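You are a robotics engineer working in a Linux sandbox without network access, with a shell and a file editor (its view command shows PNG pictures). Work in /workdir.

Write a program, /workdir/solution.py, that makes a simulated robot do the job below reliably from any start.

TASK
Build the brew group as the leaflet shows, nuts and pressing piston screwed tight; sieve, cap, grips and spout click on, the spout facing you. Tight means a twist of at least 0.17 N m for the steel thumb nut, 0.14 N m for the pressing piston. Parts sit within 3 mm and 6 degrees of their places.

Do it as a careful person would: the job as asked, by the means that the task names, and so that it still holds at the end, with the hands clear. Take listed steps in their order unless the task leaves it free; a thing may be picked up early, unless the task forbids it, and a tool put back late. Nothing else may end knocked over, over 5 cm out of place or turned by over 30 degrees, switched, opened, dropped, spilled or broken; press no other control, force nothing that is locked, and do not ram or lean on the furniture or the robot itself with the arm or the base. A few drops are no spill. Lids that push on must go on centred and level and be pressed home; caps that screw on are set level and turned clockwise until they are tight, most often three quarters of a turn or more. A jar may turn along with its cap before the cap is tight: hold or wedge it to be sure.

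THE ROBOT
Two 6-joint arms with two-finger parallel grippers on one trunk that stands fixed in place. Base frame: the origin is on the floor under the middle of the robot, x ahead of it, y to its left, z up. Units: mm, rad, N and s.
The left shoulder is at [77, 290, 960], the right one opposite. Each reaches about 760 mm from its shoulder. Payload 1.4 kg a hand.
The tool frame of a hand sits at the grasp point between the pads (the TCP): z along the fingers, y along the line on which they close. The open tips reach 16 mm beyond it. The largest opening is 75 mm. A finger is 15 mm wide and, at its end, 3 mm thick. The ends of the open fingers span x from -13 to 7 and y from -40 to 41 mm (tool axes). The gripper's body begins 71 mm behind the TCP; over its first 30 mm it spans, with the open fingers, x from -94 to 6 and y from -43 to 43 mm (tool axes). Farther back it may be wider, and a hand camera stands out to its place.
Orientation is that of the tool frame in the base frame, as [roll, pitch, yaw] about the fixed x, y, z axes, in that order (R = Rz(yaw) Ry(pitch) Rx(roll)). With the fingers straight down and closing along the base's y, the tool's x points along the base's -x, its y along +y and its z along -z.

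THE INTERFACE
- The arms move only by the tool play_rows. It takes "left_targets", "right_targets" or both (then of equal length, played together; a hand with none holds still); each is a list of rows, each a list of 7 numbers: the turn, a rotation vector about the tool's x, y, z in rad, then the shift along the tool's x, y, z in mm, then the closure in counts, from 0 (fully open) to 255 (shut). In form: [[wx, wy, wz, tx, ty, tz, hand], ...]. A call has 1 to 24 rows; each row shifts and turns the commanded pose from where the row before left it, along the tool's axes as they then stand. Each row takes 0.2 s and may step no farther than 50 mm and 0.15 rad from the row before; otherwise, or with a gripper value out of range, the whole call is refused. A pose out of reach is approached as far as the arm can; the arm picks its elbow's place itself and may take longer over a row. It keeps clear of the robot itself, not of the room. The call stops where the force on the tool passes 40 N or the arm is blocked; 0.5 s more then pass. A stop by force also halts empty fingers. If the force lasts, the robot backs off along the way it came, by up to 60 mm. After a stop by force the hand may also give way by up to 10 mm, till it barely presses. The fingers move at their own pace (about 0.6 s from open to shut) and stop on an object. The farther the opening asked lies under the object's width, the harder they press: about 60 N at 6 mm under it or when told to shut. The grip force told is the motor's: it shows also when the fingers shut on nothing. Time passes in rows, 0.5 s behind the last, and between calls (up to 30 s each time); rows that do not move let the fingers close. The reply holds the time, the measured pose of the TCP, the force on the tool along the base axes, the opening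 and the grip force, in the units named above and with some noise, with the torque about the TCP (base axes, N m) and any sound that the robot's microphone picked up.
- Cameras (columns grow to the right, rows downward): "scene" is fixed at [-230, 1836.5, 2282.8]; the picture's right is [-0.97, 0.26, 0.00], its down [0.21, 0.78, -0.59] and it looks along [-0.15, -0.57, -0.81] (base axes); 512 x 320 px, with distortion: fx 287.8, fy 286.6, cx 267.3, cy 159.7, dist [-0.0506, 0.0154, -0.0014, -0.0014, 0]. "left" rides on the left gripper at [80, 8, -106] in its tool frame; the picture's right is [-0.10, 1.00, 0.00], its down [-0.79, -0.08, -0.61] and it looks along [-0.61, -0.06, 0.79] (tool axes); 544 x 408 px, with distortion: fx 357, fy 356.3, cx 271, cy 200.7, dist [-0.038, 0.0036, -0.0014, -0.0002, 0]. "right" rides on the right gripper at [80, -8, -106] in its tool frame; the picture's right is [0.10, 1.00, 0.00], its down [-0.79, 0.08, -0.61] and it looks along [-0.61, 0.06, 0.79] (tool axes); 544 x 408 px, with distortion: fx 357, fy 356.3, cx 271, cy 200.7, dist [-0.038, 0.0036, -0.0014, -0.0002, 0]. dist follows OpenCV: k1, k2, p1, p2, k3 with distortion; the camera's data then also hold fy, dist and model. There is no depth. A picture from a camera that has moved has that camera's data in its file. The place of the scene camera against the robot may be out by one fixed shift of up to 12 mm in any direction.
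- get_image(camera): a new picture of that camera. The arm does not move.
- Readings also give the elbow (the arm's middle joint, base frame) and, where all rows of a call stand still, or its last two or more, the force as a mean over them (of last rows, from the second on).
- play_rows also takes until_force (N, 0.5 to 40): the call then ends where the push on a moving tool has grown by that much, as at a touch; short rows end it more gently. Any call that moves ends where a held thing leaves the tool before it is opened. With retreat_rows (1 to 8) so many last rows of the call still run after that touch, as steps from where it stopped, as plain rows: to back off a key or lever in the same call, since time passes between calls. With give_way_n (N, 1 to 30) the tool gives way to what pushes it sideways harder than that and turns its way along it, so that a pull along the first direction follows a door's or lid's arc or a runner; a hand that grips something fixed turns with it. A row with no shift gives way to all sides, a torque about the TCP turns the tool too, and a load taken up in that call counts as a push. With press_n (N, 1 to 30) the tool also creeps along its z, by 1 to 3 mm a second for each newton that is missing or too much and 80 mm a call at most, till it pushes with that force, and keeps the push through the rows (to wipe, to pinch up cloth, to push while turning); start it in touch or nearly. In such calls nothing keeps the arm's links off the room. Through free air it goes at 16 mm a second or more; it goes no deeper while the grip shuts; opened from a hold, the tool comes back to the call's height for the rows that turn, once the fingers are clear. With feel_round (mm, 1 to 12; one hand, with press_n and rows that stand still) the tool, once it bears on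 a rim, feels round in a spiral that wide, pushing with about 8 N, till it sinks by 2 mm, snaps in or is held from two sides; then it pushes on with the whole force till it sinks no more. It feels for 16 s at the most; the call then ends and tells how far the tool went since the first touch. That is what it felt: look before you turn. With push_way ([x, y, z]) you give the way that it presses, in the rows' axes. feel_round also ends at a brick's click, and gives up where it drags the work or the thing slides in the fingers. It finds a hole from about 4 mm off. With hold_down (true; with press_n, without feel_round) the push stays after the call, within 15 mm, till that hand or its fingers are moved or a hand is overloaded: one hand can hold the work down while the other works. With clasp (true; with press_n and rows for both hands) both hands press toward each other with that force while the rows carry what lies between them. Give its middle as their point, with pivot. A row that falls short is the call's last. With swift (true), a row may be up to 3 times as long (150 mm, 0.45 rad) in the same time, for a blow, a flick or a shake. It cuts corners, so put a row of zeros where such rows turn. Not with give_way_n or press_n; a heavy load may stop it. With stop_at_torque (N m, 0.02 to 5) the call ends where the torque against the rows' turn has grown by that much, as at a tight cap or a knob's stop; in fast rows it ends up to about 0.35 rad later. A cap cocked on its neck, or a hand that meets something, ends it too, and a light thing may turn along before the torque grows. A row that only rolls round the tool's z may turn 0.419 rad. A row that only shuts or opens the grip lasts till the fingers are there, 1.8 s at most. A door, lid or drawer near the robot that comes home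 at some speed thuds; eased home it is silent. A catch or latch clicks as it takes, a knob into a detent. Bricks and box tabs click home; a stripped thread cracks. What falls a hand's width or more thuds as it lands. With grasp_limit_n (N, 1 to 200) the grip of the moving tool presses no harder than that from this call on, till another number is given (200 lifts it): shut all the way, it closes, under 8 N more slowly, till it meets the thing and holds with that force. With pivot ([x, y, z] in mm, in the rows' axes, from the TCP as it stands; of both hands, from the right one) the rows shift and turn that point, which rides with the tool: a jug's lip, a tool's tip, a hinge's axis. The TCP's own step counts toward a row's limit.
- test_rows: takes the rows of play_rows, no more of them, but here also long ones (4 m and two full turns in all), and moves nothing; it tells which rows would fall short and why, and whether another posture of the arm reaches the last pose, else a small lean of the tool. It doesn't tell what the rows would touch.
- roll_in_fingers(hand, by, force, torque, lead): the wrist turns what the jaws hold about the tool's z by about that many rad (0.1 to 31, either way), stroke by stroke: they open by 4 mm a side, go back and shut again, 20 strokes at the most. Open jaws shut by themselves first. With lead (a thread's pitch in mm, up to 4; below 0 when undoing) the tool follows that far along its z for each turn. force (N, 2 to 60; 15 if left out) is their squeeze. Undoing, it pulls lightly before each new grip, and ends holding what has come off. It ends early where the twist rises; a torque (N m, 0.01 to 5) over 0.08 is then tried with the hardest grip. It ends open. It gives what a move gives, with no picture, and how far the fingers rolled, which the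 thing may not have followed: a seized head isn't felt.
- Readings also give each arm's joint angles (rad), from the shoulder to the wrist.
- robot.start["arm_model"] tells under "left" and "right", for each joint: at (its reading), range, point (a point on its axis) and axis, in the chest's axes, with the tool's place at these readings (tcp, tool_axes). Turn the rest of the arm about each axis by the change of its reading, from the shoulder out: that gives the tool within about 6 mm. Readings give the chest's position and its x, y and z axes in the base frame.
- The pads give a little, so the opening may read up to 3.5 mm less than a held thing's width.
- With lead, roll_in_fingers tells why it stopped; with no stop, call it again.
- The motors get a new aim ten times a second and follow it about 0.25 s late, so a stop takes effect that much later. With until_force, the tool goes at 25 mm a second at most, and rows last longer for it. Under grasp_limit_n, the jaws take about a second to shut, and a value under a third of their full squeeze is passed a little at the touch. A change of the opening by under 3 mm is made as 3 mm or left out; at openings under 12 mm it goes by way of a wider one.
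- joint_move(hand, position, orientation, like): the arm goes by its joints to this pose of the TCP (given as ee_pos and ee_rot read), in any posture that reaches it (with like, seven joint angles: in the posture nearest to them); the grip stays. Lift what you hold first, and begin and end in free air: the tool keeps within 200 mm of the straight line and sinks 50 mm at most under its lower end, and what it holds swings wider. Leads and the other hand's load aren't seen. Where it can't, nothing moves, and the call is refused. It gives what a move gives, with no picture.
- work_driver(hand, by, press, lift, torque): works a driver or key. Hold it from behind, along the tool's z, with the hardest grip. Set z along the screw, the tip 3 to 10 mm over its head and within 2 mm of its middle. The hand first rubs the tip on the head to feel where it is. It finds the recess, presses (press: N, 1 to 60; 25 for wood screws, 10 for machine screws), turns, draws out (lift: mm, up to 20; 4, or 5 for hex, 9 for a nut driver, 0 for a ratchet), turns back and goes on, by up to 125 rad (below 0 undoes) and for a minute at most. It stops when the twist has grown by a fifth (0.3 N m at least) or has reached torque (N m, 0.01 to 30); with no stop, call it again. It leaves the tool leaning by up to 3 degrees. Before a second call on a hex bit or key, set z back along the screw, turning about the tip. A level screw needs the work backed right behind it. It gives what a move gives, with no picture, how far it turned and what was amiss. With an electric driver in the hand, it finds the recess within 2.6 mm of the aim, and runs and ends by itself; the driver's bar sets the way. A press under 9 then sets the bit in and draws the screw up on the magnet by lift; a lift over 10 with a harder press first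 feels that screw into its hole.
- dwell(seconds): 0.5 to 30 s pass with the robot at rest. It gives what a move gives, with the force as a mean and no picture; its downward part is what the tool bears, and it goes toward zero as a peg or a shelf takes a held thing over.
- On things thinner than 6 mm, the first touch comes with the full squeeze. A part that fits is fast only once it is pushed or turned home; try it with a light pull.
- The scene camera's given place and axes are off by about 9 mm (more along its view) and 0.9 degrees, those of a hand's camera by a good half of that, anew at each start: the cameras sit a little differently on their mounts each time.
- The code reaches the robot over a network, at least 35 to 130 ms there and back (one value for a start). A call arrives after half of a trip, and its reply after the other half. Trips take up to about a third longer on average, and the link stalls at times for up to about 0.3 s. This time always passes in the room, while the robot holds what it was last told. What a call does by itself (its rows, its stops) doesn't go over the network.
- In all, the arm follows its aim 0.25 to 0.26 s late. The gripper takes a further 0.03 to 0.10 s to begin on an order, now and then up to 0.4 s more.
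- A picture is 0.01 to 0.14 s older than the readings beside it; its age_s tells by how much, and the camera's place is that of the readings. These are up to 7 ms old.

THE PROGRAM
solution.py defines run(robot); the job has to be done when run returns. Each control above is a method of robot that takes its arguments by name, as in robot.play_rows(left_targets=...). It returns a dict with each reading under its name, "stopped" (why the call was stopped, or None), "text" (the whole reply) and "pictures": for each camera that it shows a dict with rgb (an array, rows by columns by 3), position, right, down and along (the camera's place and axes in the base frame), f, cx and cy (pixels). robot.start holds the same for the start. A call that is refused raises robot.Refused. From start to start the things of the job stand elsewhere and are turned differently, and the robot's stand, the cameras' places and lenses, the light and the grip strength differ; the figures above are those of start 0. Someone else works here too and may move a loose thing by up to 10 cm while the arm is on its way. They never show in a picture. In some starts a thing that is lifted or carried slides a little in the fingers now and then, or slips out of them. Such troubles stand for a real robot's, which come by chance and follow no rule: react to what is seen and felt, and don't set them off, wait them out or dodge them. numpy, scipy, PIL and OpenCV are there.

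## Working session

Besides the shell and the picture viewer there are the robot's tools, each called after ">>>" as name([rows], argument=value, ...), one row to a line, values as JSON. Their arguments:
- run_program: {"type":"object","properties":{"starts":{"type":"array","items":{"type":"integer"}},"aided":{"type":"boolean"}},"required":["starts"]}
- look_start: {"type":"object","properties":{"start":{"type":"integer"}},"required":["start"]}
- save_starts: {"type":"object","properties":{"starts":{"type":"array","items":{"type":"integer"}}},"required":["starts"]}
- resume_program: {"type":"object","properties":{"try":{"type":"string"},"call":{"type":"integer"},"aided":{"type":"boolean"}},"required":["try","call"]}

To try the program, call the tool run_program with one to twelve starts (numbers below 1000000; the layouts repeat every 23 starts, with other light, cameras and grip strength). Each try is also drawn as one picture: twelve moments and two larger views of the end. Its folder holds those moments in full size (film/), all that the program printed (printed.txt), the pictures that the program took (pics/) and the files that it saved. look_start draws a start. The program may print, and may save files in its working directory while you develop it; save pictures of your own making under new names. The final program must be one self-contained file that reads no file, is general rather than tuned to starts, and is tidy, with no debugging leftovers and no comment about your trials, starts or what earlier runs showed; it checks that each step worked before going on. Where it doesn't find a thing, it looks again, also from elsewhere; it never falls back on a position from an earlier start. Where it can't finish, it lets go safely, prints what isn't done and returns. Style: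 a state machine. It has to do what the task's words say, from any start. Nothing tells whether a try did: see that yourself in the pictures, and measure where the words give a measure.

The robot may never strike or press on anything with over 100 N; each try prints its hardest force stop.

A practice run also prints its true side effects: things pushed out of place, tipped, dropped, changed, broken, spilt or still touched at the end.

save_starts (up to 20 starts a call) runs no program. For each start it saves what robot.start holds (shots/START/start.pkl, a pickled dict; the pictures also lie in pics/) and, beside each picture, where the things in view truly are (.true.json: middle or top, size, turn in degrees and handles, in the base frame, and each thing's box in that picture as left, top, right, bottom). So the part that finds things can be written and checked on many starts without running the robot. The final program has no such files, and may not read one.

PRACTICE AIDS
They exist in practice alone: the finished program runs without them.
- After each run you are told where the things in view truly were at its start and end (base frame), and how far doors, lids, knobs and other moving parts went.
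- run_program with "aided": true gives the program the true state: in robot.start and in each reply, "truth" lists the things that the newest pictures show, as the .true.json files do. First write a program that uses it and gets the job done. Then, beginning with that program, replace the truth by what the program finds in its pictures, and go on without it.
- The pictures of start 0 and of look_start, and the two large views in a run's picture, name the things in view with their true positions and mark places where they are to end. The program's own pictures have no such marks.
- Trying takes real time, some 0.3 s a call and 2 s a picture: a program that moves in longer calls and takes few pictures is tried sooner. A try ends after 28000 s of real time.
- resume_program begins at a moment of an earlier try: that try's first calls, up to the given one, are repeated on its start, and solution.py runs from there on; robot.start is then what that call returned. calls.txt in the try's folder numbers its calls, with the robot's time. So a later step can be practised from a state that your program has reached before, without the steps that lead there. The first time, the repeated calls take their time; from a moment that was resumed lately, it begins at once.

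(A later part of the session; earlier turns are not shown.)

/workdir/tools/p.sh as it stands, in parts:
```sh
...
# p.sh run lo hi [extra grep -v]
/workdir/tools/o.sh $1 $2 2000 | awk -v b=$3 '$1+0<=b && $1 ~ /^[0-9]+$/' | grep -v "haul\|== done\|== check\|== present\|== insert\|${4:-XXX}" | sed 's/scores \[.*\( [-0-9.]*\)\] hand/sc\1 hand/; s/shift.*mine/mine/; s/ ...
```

View /workdir/pics/a.png

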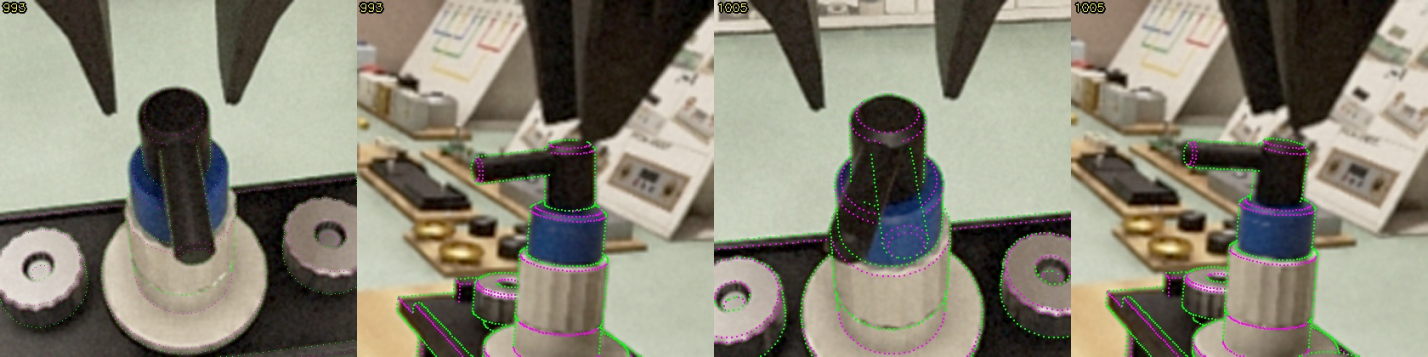

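```bash
cd /workdir; f(){ awk -v a=$2 -v b=$3 '$1>=a && $1<=b' runs/029_start$1/out.txt | grep -v "settle\|over\|== [cdrip]" | sed 's/scores \[.*\( [-0-9.]*\)\] hand/sc\1 hand/; s/shift.*mine/mine/; s/cpu.*//; s/ z \[.*//' | cut -c1-150; echo; }; f 32 1005 1177; f 42 587 710
```

```text
1005   misfit spout 0.56 [-0.6, -0.7, -0.3, -3.9, 1.8, 0.5] mine [-0.8, -12.0, 190.0] true [-5.0, -12.0, 189.0] tilt 0
1005 == fetch grip 
1009   found grip 0.67 [336.0, -204.0, 755.0] yaw 139 lean 0 off [2.1, -0.7, 0.3] true yaw 140.0 tilt 0
1009   plan seat 1.0 right pick10 put10 w30+20 [0. 0. 0.]
1013   take grip right 0.8 [0.11, -0.79, 0.94]
1017   shut 29.3 30 0.5 [0.78, -0.94, 0.59, 0.07, 0.43, -0.08]
1024   sc 0.52 hand [0.4, -0.1, -0.8, -0.2, -1.6, -0.1] mine [-65.8, -1.0, 149.4] true [-65.0, -1.0, 149.0] tilt 0
1030   peck [-0.6, 0.2, 1.7, -0.6, -2.5, 0.0]
1033   peck [-1.1, -1.0, 1.1, -0.2, -0.4, 0.2]
1037   peck [-1.2, 0.3, 1.9, -0.1, -0.6, 0.1]
1038   stir [-1.8, 1.3, 1.3, -0.0, -0.6, 0.1]
1040   peck [-2.3, 1.4, 1.7, -0.2, -0.7, 0.1]
1043   peck [-2.6, 0.1, 1.6, -0.9, -1.1, 0.2]
1046   peck [-3.0, 1.5, 1.3, -1.0, -1.7, 0.2]
1047   stir [-3.1, 2.7, 1.3, -1.0, -1.9, 0.1]
1052   sc 0.52 hand [0.51, 0.04, 0.42, 0.03, -0.25, -0.07] mine [-67.4, 1.1, 150.6] true [-67.0, 1.0, 150.0] tilt 2
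1060   peck [-2.8, 1.7, 1.1, -0.7, -0.9, 0.1]
1063   peck [-1.4, 0.4, 1.2, -1.5, -1.9, 0.1]
1070   peck [0.6, -0.0, 1.2, 0.1, -0.8, 0.1]
1071   stir [1.3, 0.8, 1.1, 0.1, -0.9, 0.0]
1075   peck [-0.8, -0.6, 0.92, -0.23, -0.29, 0.15]
1077   peck [0.9, -1.4, 1.4, -0.5, -0.4, 0.1]
1080   peck [-0.2, -1.7, 0.8, -0.6, -0.3, 0.1]
1081   stir [-0.1, -1.4, -5.1, -0.9, -0.7, 0.1]
1082   push 11.0 1.5 [0.0, -1.5, 0.6, -1.2, -1.0, 0.1]
1083    ! right 2282.2 None ['heard: snap']
1083   push 22 0 [-0.1, -0.7, -0.5, -1.2, -1.1, 0.1]
1087   misfit grip 0.66 [-0.7, -0.2, 0.7, -0.3, 2.8, 0.4] mine [-68.2, -0.4, 135.4] true [-68.0, -1.0, 135.0] tilt 0
1087 == fetch grip 
1091   found grip 0.56 [326.0, 443.0, 748.0] yaw -20 lean 1 off [1.7, 3.7, 1.1] true yaw -20.0 tilt 0
1091   plan seat 1.1 left pick10 put10 w30+20 [0. 0. 0.]
1096   take grip left 0.75 [0.0, -1.1, 0.5]
1102   shut 29.3 30 2.3 [-1.8, 0.7, 1.2, -0.1, -0.2, 0.1]
1109   sc 0.5 hand [2.3, -0.1, 1.3, 0.1, -1.5, -0.0] mine [64.1, 0.0, 148.7] true [63.0, 0.0, 149.0] tilt 1
1117   peck [-0.6, -0.4, 1.3, -1.0, -1.0, 0.1]
1125   peck [-2.7, -1.9, 1.7, -2.0, -0.1, 0.0]
1127   peck [-0.0, 0.5, 1.5, -1.5, -0.8, -0.0]
1128   stir [0.4, -0.2, 1.1, -1.4, -0.7, 0.1]
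1136   peck [-0.7, -1.2, 1.8, -2.3, 0.4, 0.1]
1140   peck [-1.3, -0.5, 1.2, -2.1, 0.6, 0.0]
1148   peck [0.49, 0.03, 0.99, -0.38, -0.61, -0.04]
1149   stir [0.27, -0.13, 0.75, -0.19, -0.53, 0.01]
1150   push 11.0 1.5 [0.3, 0.3, 6.6, -0.1, -0.8, -0.1]
1151   push 22 0 [0.9, 0.1, 6.5, -0.0, -1.0, -0.0]
1152   push 30.8 2 [-0.4, 1.1, 6.7, 0.1, -0.9, -0.1]
1157   sc 0.43 hand [0.11, 0.0, 0.08, 0.15, -0.46, -0.09] mine [67.5, 1.6, 147.2] true [67.0, 1.0, 147.0] tilt 2
1158   peck [-1.9, 0.2, 2.0, 0.4, -0.7, 0.0]
1162   peck [-0.9, -0.8, 3.4, 0.1, -1.1, 0.1]
1168   peck [-1.0, 0.9, 1.4, 1.5, -2.3, 0.0]
1169   stir [-0.5, 0.6, -5.2, 2.1, -2.7, 0.1]
1170    ! left 2453.2 None ['heard: snap']
1170   push 11.0 1.5 [-0.7, 0.4, -0.7, 2.2, -3.3, 0.1]
1174   misfit grip 0.66 [0.4, 0.1, 0.9, -0.9, -3.2, 0.1] mine [66.4, 1.1, 135.3] true [66.0, 1.0, 135.0] tilt 0
1174 == finish  

 587   misfit side frame 0.65 [0.5, 1.1, 0.2, 0.1, -0.2, 0.1] mine [56.5, 1.0, 68.0] true [56.0, -1.0, 69.0] tilt 0
 587 == fetch side frame 
 587   plan seat 1.7 left pick30 put30 w6+20 [0. 0. 0.]
 591   take side frame left 0.81 [1.3, -1.6, -0.4]
 597   shut 5.1 5.8 1.3 [0.4, 0.5, 2.1, -0.2, -0.0, 0.3]
 603   sc 0.59 hand [0.5, 4.8, 0.1, 1.7, -0.3, -0.2] mine [-54.0, -2.4, 98.9] true [-54.0, -2.1, 100.0] tilt 1
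 606   sc 0.56 hand [-0.3, 2.1, 0.9, 1.4, 0.2, -0.1] mine [-53.8, -0.5, 99.8] true [-53.0, 0.9, 101.0] tilt 2
 609   sc 0.64 hand [-0.1, -4.0, 0.1, -2.3, -0.0, -0.1] mine [-55.9, 3.1, 97.8] true [-56.0, 3.0, 99.0] tilt 3
 612   sc 0.56 hand [0.0, 3.0, -0.1, 1.8, 0.0, 0.1] mine [-54.8, -1.9, 98.0] true [-54.0, -1.1, 99.0] tilt 1
 620   peck [-0.8, -0.1, 0.5, 1.2, -0.0, -0.6]
 625   peck [0.1, -1.5, 0.3, 1.0, -0.1, 0.0]
 627   peck [-1.2, -1.8, 0.5, 0.9, 0.0, -0.1]
 628   stir [-4.4, -5.3, -0.5, 0.4, 0.3, -0.2]
 634   peck [-0.37, 0.22, 0.5, 0.92, -0.39, 0.1]
 637   peck [-0.1, -1.4, 0.6, 0.7, -0.4, 0.2]
 643   peck [-0.58, -0.66, 0.46, 0.74, -0.47, 0.01]
 644   stir [-3.4, -5.8, -0.5, 0.1, -0.0, 0.2]
 649   sc 0.7 hand [-0.2, -3.5, -0.0, -1.9, 0.1, 0.1] mine [-54.9, 2.8, 96.8] true [-54.0, 1.9, 98.0] tilt 3
 652   sc 0.7 hand [0.09, -0.18, 0.49, 0.05, -0.17, -0.17] mine [-56.3, 1.0, 99.3] true [-56.0, -0.0, 100.0] tilt 1
 659   peck [-1.1, -1.1, -0.1, 0.5, -0.2, -0.3]
 663   peck [1.9, -1.0, 0.1, 0.3, -0.9, -0.2]
 671   peck [-0.5, -0.31, 0.01, 0.66, -0.33, -0.26]
 672   stir [-2.9, -3.3, -0.1, 0.4, 0.2, -0.2]
 677   peck [0.0, -2.0, 0.3, 0.7, -0.1, -0.1]
 679   peck [-0.0, 0.8, 0.4, 1.1, -0.0, -0.2]
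 685   peck [-0.1, 0.0, 0.4, 1.1, -0.1, -0.3]
 686   stir [-2.8, -3.7, 0.1, 0.6, 0.3, -0.3]
 691   sc 0.62 hand [0.08, 0.4, -0.68, 0.2, -0.12, -0.16] mine [-56.0, 2.0, 98.0] true [-56.0, 2.0, 99.0] tilt 1
 695   peck [-0.52, 0.13, -0.79, 0.78, -0.31, -0.21]
 700   peck [-1.5, -1.2, 0.2, 0.7, -0.1, -0.2]
 704   peck [-0.1, 0.9, -2.6, 1.2, -0.5, -0.2]
 705   stir [1.3, -0.4, -7.6, 1.6, -0.5, 0.0]
 706   slid [0.34, 0.16, 0.39, 0.24, 0.12, -0.08]
 710   misfit side frame 0.65 [-0.5, -0.8, -1.2, -0.5, 0.1, 0.1] mine [-56.5, -0.3, 66.6] true [-56.0, -0.0, 69.0] tilt 0
 710 == fetch head plate 
```

```bash
cd /workdir; cat > tools/pk.py <<'EOF'
import re,glob,collections,sys,numpy as np
S=collections.defaultdict(lambda:collections.defaultdict(list))
for f in [f for p in sys.argv[1:] for f in glob.glob(f'/workdir/runs/{p}*/out.txt')]:
    kind=None
    for l in open(f):
        m=re.match(r'\s*(\d+) == (\w+) (.*?) ?cpu.* t (\d+)',l)
        if m:
            if kind: S[kind]['t_'+st].append(int(m[4])-t)
            kind,st,t=m[3],m[2],int(m[4])
            if st=='done': S[kind]['n'].append(1)
        m=re.match(r'\s*\d+\s+(peck|stir) (\[.*\])',l)
        if m:
            v=np.array(eval(m[2])); d=1.2 if kind in('sieve','cap','spout','grip','piston ring') else 2.7
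            if m[1]=='stir': S[kind]['stir_hi' if last[2]>-1 else 'stir_lo'].append(v[2]<-d); S[kind]['drift'].append(np.hypot(*(v-last)[:2]))
            else: S[kind]['peck'].append(v[2]<-d); S[kind]['miss'].append(np.hypot(*v[:2]))
            if v[2]>-d and m[1]=='peck': S[kind]['z'].append(v[2])
            last=v
for k,s in S.items():
    if s['n']: n=len(s['n']); print(f"{k:16s} n{n:3d}",*[f"{a} {sum(s[a])}/{len(s[a])}" for a in('peck','stir_hi','stir_lo')],*[f"{a} {np.median(s[a] or [0]):.1f}" for a in('miss','drift','z')],'|',*[f"{a[2:6]} {sum(v)/n:.0f}" for a,v in s.items() if a[:2]=='t_' and sum(v)/n>4])
EOF
python3 tools/pk.py 028 029
```

```text
ejector piston   n 14 peck 4/46 stir_hi 6/9 stir_lo 4/4 miss 1.0 drift 1.0 z 0.7 | surv 188 clea 101 plac 104 fetc 45 pres 10 inse 35 sear 15
locking pin      n 13 peck 0/46 stir_hi 11/44 stir_lo 2/2 miss 1.7 drift 1.9 z 0.5 | fetc 61 pres 13 inse 46
piston ring      n  9 peck 6/23 stir_hi 3/3 stir_lo 2/2 miss 0.6 drift 3.4 z -0.5 | plac 204 fetc 31 pres 16 inse 22 chec 23 regr 9 reco 15 sear 32 tamp 28
sieve            n  8 peck 6/19 stir_hi 2/3 stir_lo 0/0 miss 0.8 drift 1.3 z 0.0 | fetc 58 pres 16 inse 33
cylinder         n  8 peck 5/9 stir_hi 0/0 stir_lo 3/3 miss 0.8 drift 1.1 z -1.4 | fetc 33 pres 10 inse 19
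spring           n 16 peck 14/30 stir_hi 2/3 stir_lo 5/5 miss 0.9 drift 1.3 z -0.3 | fetc 22 pres 10 inse 28
side frame       n 16 peck 3/81 stir_hi 8/21 stir_lo 4/4 miss 1.0 drift 3.7 z 0.2 | fetc 22 pres 14 inse 51
head plate       n  8 peck 4/12 stir_hi 0/1 stir_lo 4/4 miss 0.9 drift 1.1 z -1.1 | fetc 35 pres 13 inse 22
thumb nut        n 16 peck 13/51 stir_hi 1/9 stir_lo 2/2 miss 0.9 drift 0.5 z 1.3 | fetc 43 pres 14 inse 30 rele 6 scre 178
pressing piston  n  6 peck 2/16 stir_hi 3/3 stir_lo 1/1 miss 1.0 drift 1.6 z 0.0 | fetc 35 pres 10 inse 27 rele 6 scre 62 sear 11
plunger          n  5 peck 3/7 stir_hi 0/0 stir_lo 2/2 miss 1.2 drift 0.4 z -0.1 | fetc 40 pres 9 inse 16
cap              n  4 peck 4/7 stir_hi 0/0 stir_lo 0/0 miss 0.8 drift 0.0 z -1.0 | fetc 46 pres 12 inse 20
spout            n  4 peck 3/5 stir_hi 0/0 stir_lo 0/0 miss 0.5 drift 0.0 z 0.4 | fetc 59 pres 12 inse 23
grip             n  8 peck 3/53 stir_hi 5/16 stir_lo 0/0 miss 1.1 drift 1.0 z 1.5 | fetc 39 pres 14 inse 70
```

```bash
cd /workdir; cat src/l_screw.py; sed -n 135,275p src/i_find.py; cat src/g_bench.py | sed -n 25,60p
```

```text
# ---------------------------------------------------------------- sweeps for screwing

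SCREW_PLAY = 12.0  # how much wider than the part the fingers are as they swing back
SCREW_TIPS = {"thumb nut": 8.5, "pressing piston": 47.0}  # how high over its seat the fingertips stay


def widest_sweep(arms, bench, thing, seat):
    """The arm and the tool poses, in clockwise order, for the longest strokes that can screw a part down."""
    best, tips = (0, None, None), np.r_[thing.T[:2, 3], max(seat[2, 3], thing.T[2, 3] - 5) + SCREW_TIPS[thing.kind]]
    for arm, pitch in itertools.product(arms, (0, 6, 12, 20)):
        space, run = Space(arm, bench, thing), []
        for heading in range(150, -151, -15):
            tool = hand_pose(tips, heading * DEG, pitch * DEG) @ shift(1, 0, -TIP - 0.1 * pitch)
            postures = arm.rough_joints(np.array([tool, shift(z=24) @ tool]))
            free = leeway(postures[0]) > 0.1 and leeway(postures[1], 0.48) > 0.03
            run = run + [tool] if free and space.clearance(postures[0], HOLDS[thing.kind][0][2] + SCREW_PLAY) > 1 else []
            if len(run) > 2:
                travel = np.ptp(arm.rough_joints(np.array(run[-10:]))[:, :5], axis=0).sum()
                best = max(best, (len(run[-10:]) - pitch / 8 - travel, arm, run[-10:]), key=first)
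    trace('  sweep', best[0], best[1] and best[1].hand, best[2] and len(best[2]), best[2] and angle_between(best[2][0][:3, 2], -Z) / DEG)
    return best[1:]


def turning(arm, sweep, weight):
    """Aims that take the hand through a sweep while it bears down with a weight."""
    path = [arm.joints_for(T) for T in sweep + 2 * sweep[-1:]]
    weights = np.r_[weight / 2, np.full(len(sweep) - 1, weight), 0, 0]
    return [aim + arm.pushing(q, -weight * Z) for aim, q, weight in zip(arm.lead(path), path, weights)]


def swinging_back(arm, sweep, most=99):
    """Aims that take the hand back from where it is in a sweep, by so many of its poses."""
    here = np.linalg.norm(offset(arm.tool, np.array(sweep))[:, 3:], axis=1).argmin()
    back = sweep[max(here - most, 0):max(here, 1)][::-1]
    return arm.lead([arm.joints_for(shift(z=1.5) @ T) for T in back + 2 * back[-1:]])


class Search:
    """Looks for things in a set of pictures: by their colours first, then by their edges."""

    def __init__(self, bench, shots, known):
        self.bench, self.shots, self.known, self.votes = bench, shots, [], {}
        self.ours = {shot: shot.free & ~on_plan(bench.foreign, shot.floor_points(4)).repeat(4, 0).repeat(4, 1) for shot in shots}
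        self.taken = {shot: np.zeros(shot.free.shape, np.uint16) for shot in shots}
        for thing in known:
            self.add(thing)

    def add(self, thing):
        """Marks where a known thing, with its colours, covers the pictures."""
        self.known.append(thing)
        for shot in self.shots:
            self.taken[shot][shot.covered_by(thing)] |= colour_bits(thing.kind)

    def seek(self, kind):
        """Notes for each pixel how much it speaks for a kind of part, and how much it tells at all."""
        for shot, ours in self.ours.items():
            colour = sum(shot.palette[name] for name in PAINT[kind]) * ours * (self.taken[shot] & colour_bits(kind) == 0)
            self.votes[shot] = np.dstack([colour, np.maximum(colour, ours * np.uint8(np.where(self.taken[shot], 50, 255)))])

    def evidence(self, points, shots):
        """The share of the pictures that show the colour sought at each point."""
        votes = sum(np.float32(shot.at(points, self.votes[shot])) for shot in shots)
        return votes[..., 0] / (votes[..., 1] + 75)

    def best_shots(self, point, radius, most=4):
        """Near and clear views of a place from different sides; none unless there are two."""
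        points = point + 0.5 * radius * np.array(list(itertools.product((-1, 0, 1), (-1, 0, 1), [0])))
        ways = np.array([shot.camera[:3, 3] - point for shot in self.shots])
        worth = np.array([shot.at(points, self.votes[shot])[:, 1].mean() / 255 for shot in self.shots]) / np.linalg.norm(ways, axis=1)
        chosen = []
        while len(chosen) < most and worth.max() > 1 / 1500:
            chosen.append(worth.argmax())
            worth *= (0.5 + np.linalg.norm(unit(ways) - unit(ways[chosen[-1]]), axis=1)).clip(0, 1)
            worth[chosen] = 0
        return [self.shots[k] for k in chosen if len(chosen) > 1]

    def spots(self, kind, count, near, within, height):
        """Where the colour of a part is densest, up to a height."""
        solid, ground = SOLIDS[kind], self.bench.ground(PLAN)[..., None] - TABLE
        levels = [self.evidence(PLAN + (ground + z) * Z, self.shots) for z in np.arange(7, np.clip(height, 8, 60), 13)]
        density = cv2.GaussianBlur(sum(np.power(levels, 3)), (0, 0), np.median(solid.half) / 1.5 / CELL)
        density[self.bench.foreign | ~IN_REACH | (np.linalg.norm(PLAN[..., :2] - near[:2], axis=2) > within)] = 0
        for _ in range(count):
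            peak = np.unravel_index(density.argmax(), density.shape)
            if density[peak] > 0.015:
                yield PLAN[peak] + ground[peak] * Z
            density[np.linalg.norm(PLAN - PLAN[peak], axis=2) < solid.radius + 10] = 0

    def best_cover(self, kind, T, reach, yaws, shots):
        """Of the poses round T, the one that covers most of the colour sought."""
        points = apply(T, probes(kind))
        centre, span = points.mean(0), np.linspace(-reach, reach, 5)
        moves = np.array([shift(x, y) @ pose(centre) for x in span for y in span])[:, None]
        moves = (moves @ np.array([turn(Z, yaw * DEG) @ pose(-centre) for yaw in yaws])).reshape(-1, 4, 4)
        cover = (self.evidence(points @ moves[:, :3, :3].transpose(0, 2, 1) + moves[:, None, :3, 3], shots) ** 2).mean(1)
        return cover.max(), moves[cover.argmax()] @ T

    def guesses(self, kind, spot, shots):
        """The likeliest poses near a spot, over all the ways that a part can lie."""
        radius, found = SOLIDS[kind].radius, []
        around = spot + radius * np.array(list(itertools.product(*[np.linspace(-0.6, 0.6, 9)] * 2, [0])))
        levels = np.arange(self.bench.ground(around).min(), 757, 7.7) if self.bench.uneven(around) else spot[2:]
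        for rest in rests(kind):
            yaws = np.arange(0, 360 / len(symmetries(kind)) if abs(rest[2, 2]) > 0.99 else 360, 15)
            centred = pose((spot - apply(rest, probes(kind)).mean(0)) * [1, 1, 0]) @ rest
            for sector, level in itertools.product(np.array_split(yaws, -(-len(yaws) // 12)), levels):
                _, T = self.best_cover(kind, shift(z=level) @ centred, 3 + radius / 4, sector, shots)
                cover, T = self.best_cover(kind, T, 1 + radius / 12, (-5, 0, 5), shots)
                found.append((cover * (1 - 0.06 * lean_of(kind, T)), T))
        found.sort(key=first, reverse=True)
        return [T for cover, T in found[:6] if cover > max(0.06, 0.75 * found[0][0])]

    def fitted(self, kind, T, shots):
        """A guess fitted as it lies flat, or as it leans where there is something to lean on."""
        reaches = (6, 5, 4, 3, 2, 1.5)
        if SOLIDS[kind].radius > 50:
            T, reaches = fit_by_colour(kind, T, shots), (9, 7) + reaches
        else:
            thing = Thing(kind, T)
            views = [shot.view(shot.screens(self.known, thing.middle, thing.solid.radius)) for shot in shots]
            T, reaches = pose(best_move(thing.shown(), views, NEARBY)[1]) @ T, reaches[1:]
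        score, T = fit_thing(kind, T, shots, self.known, LYING_FLAT, reaches)
        points = apply(T, SOLIDS[kind].cloud)
        if kind != "base" and self.bench.uneven(points):
            aside = [0 * X, 5 * X, -5 * X, 5 * Y, -5 * Y] if SOLIDS[kind].radius > 50 else [0 * X]
            starts = [T] + [self.bench.dropped(kind, pose(move) @ T) for move in aside]
            leaning = max((fit_thing(kind, T, shots, self.known, LYING_ANYHOW, (6, 6) + reaches) for T in starts), key=first)
            score, T = leaning if leaning[0] > score + 0.03 else (score, T)
        elif abs(points[:, 2].min() - self.bench.ground(points).min()) > 4:
            score -= 0.3
        return score - 0.03 * lean_of(kind, T) * (kind != "locking pin"), T

    def tumbled(self, kind, spot, shots):
        """Fits from the best of many poses near a spot, for a part that may lie anyhow and on anything."""
        radius, starts = SOLIDS[kind].radius, []
        views = [shot.view(shot.screens(self.known, spot, radius)) for shot in shots]
        for k, rest in zip(range(300), itertools.cycle(rests(kind))):
            T = turn(Z, RANDOM.uniform(0, 2 * np.pi)) @ pose(R=rot(RANDOM.normal(0, 0.3, 3) * (k >= 130))) @ rest
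            T = pose((spot - apply(T, probes(kind)).mean(0)) * [1, 1, 0]) @ T
            cloud = apply(T, SOLIDS[kind].extremes)
            T = shift(z=spot[2] - cloud[:, 2].min() + RANDOM.uniform(-8 * (spot[2] > TABLE), 12) * (k >= 130)) @ T
            _, T = self.best_cover(kind, T, 3 + radius / 3, [0], shots)
            score, move = best_move(Thing(kind, T).shown(), views, JOLTS if k >= 130 else NEARBY)
            starts.append((score * self.evidence(apply(T, probes(kind)) + move, shots).mean(), pose(move) @ T))
        for _, T in heapq.nlargest(6, starts, first):
            score, T = fit_thing(kind, T, shots, self.known, TUMBLED, (7, 6, 5, 4, 3, 2, 1.5))
            cloud = apply(T, SOLIDS[kind].cloud)
            height = (cloud[:, 2] - self.bench.ground(cloud)).min()
            gaps = [thing.solid.distance(apply(inv(thing.T), cloud[::4])).min() for thing in self.known]
            yield score - 0.05 - 0.3 * (abs(min(height, *gaps)) > 4), T

    def find(self, kind, near=np.zeros(3), within=2000, hint=None):
        """The likeness and pose of the best match for a part: in its holder, near a hint, at rest, or else tumbled."""
        self.seek(kind)
        solid, best = SOLIDS[kind], (0.0, None)
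        for T in self.bench.racked(kind):
            middle = apply(T, solid.middle)
            shots = self.best_shots(middle, solid.radius)
            vacant = all(np.linalg.norm(thing.middle - middle) > 15 for thing in self.known)
            if shots and vacant and np.linalg.norm((middle - near)[:2]) < within:
                score, T = fit_thing(kind, T, shots, self.known, IN_HOLDER)
                best = max(best, (score + 0.15, T), key=first)
        if hint is not None and best[0] < 0.55 and (shots := self.best_shots(apply(hint, solid.middle), solid.radius)):
            best = max(best, self.fitted(kind, hint, shots), key=first)
        for thorough, count, height, enough in ((False, 7, 2 * solid.half[2], 0.55), (True, 3, 2 * solid.radius + 12, FOUND)):
            for spot in self.spots(kind, count, near, within, height) if best[0] < enough else ():
                if best[0] < enough + 0.05 and (shots := self.best_shots(spot + solid.radius / 3 * Z, solid.radius)):
                    fits = self.tumbled(kind, spot, shots) if thorough else [self.fitted(kind, T, shots) for T in self.guesses(kind, spot, shots)]
                    fits = list(fits); trace('     ', kind, spot, len(shots), [(round(s, 2), round(lean_of(kind, T) / DEG)) for s, T in fits], level=2)
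                    best = max([best, *fits], key=first)
        return best


        self.boards, self.things = boards, things
        self.holders = np.concatenate([apply(board.T, HOLDERS[board.kind].cloud) for board in boards])
        between = ((PLAN[..., 1] < boards[0].T[1, 3]) & (PLAN[..., 1] > boards[1].T[1, 3])
                   & (abs(PLAN[..., 0] - np.mean([board.T[0, 3] for board in boards]) - 20) < 165))
        ours = (table > 0.6) | between | (self.ground(PLAN, 4) > TABLE)
        foreign = cv2.morphologyEx(np.uint8(~ours), cv2.MORPH_OPEN, np.ones((19, 19))) > 0
        corner = np.percentile(PLAN[~foreign], 0.5, axis=0)
        taken = foreign & (seen > 0) & (PLAN[..., 0] > corner[0] + 150) & (PLAN[..., 1] > corner[1] + 40)
        self.clutter = TABLE + taken * (35 + 2.2 * depth_in(taken)).clip(0, 330)
        self.room = depth_in(~foreign)
        self.near_edge = np.median(PLAN[(self.room[:, abs(PLAN[0, :, 1]) < 100] > 0).argmax(0), 0, 0])
        self.foreign = (self.room < 10) & (self.ground(PLAN) == TABLE)

    def racked(self, kind):
        """The poses that parts of a kind have in their holders."""
        return [self.boards[0].T @ T for T in RACKED.get(kind, ())]

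    def ground(self, points, margin=0.0):
        """The height of the table or board under each point."""
        over = [(abs(apply(inv(board.T), points)[..., :2]) < BOARD_HALF + margin).all(-1) for board in self.boards]
        return np.where(np.any(over, 0), BOARD_TOP, TABLE)

    def dropped(self, kind, T):
        """The pose in which a part comes to rest on the table, boards and holders under it."""
        cloud, centre = apply(T, SOLIDS[kind].cloud), apply(T, centre_of_mass(kind))
        tops = [self.holders[near, 2].max(initial=0) for near in cKDTree(self.holders[:, :2]).query_ball_point(cloud[:, :2], 2)]
        rise = np.maximum(self.ground(cloud), tops) - cloud[:, 2]
        slope_x, slope_y, lift = linprog(Z, -((cloud - centre) * [1, 1, 0] + Z), -rise, bounds=[(-0.4, 0.4)] * 2 + [(None, None)]).x
        return pose(centre + lift * Z, rot([slope_y, -slope_x, 0])) @ pose(-centre) @ T

    def uneven(self, points, margin=3.0):
        """Whether a board's edge or a holder lies under the points."""
        step = self.ground(points, margin).max() > self.ground(points, -margin).min()
        return step or cKDTree(points[:, :2]).query(self.holders[:, :2], distance_upper_bound=margin + 2)[0].min() < np.inf
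```

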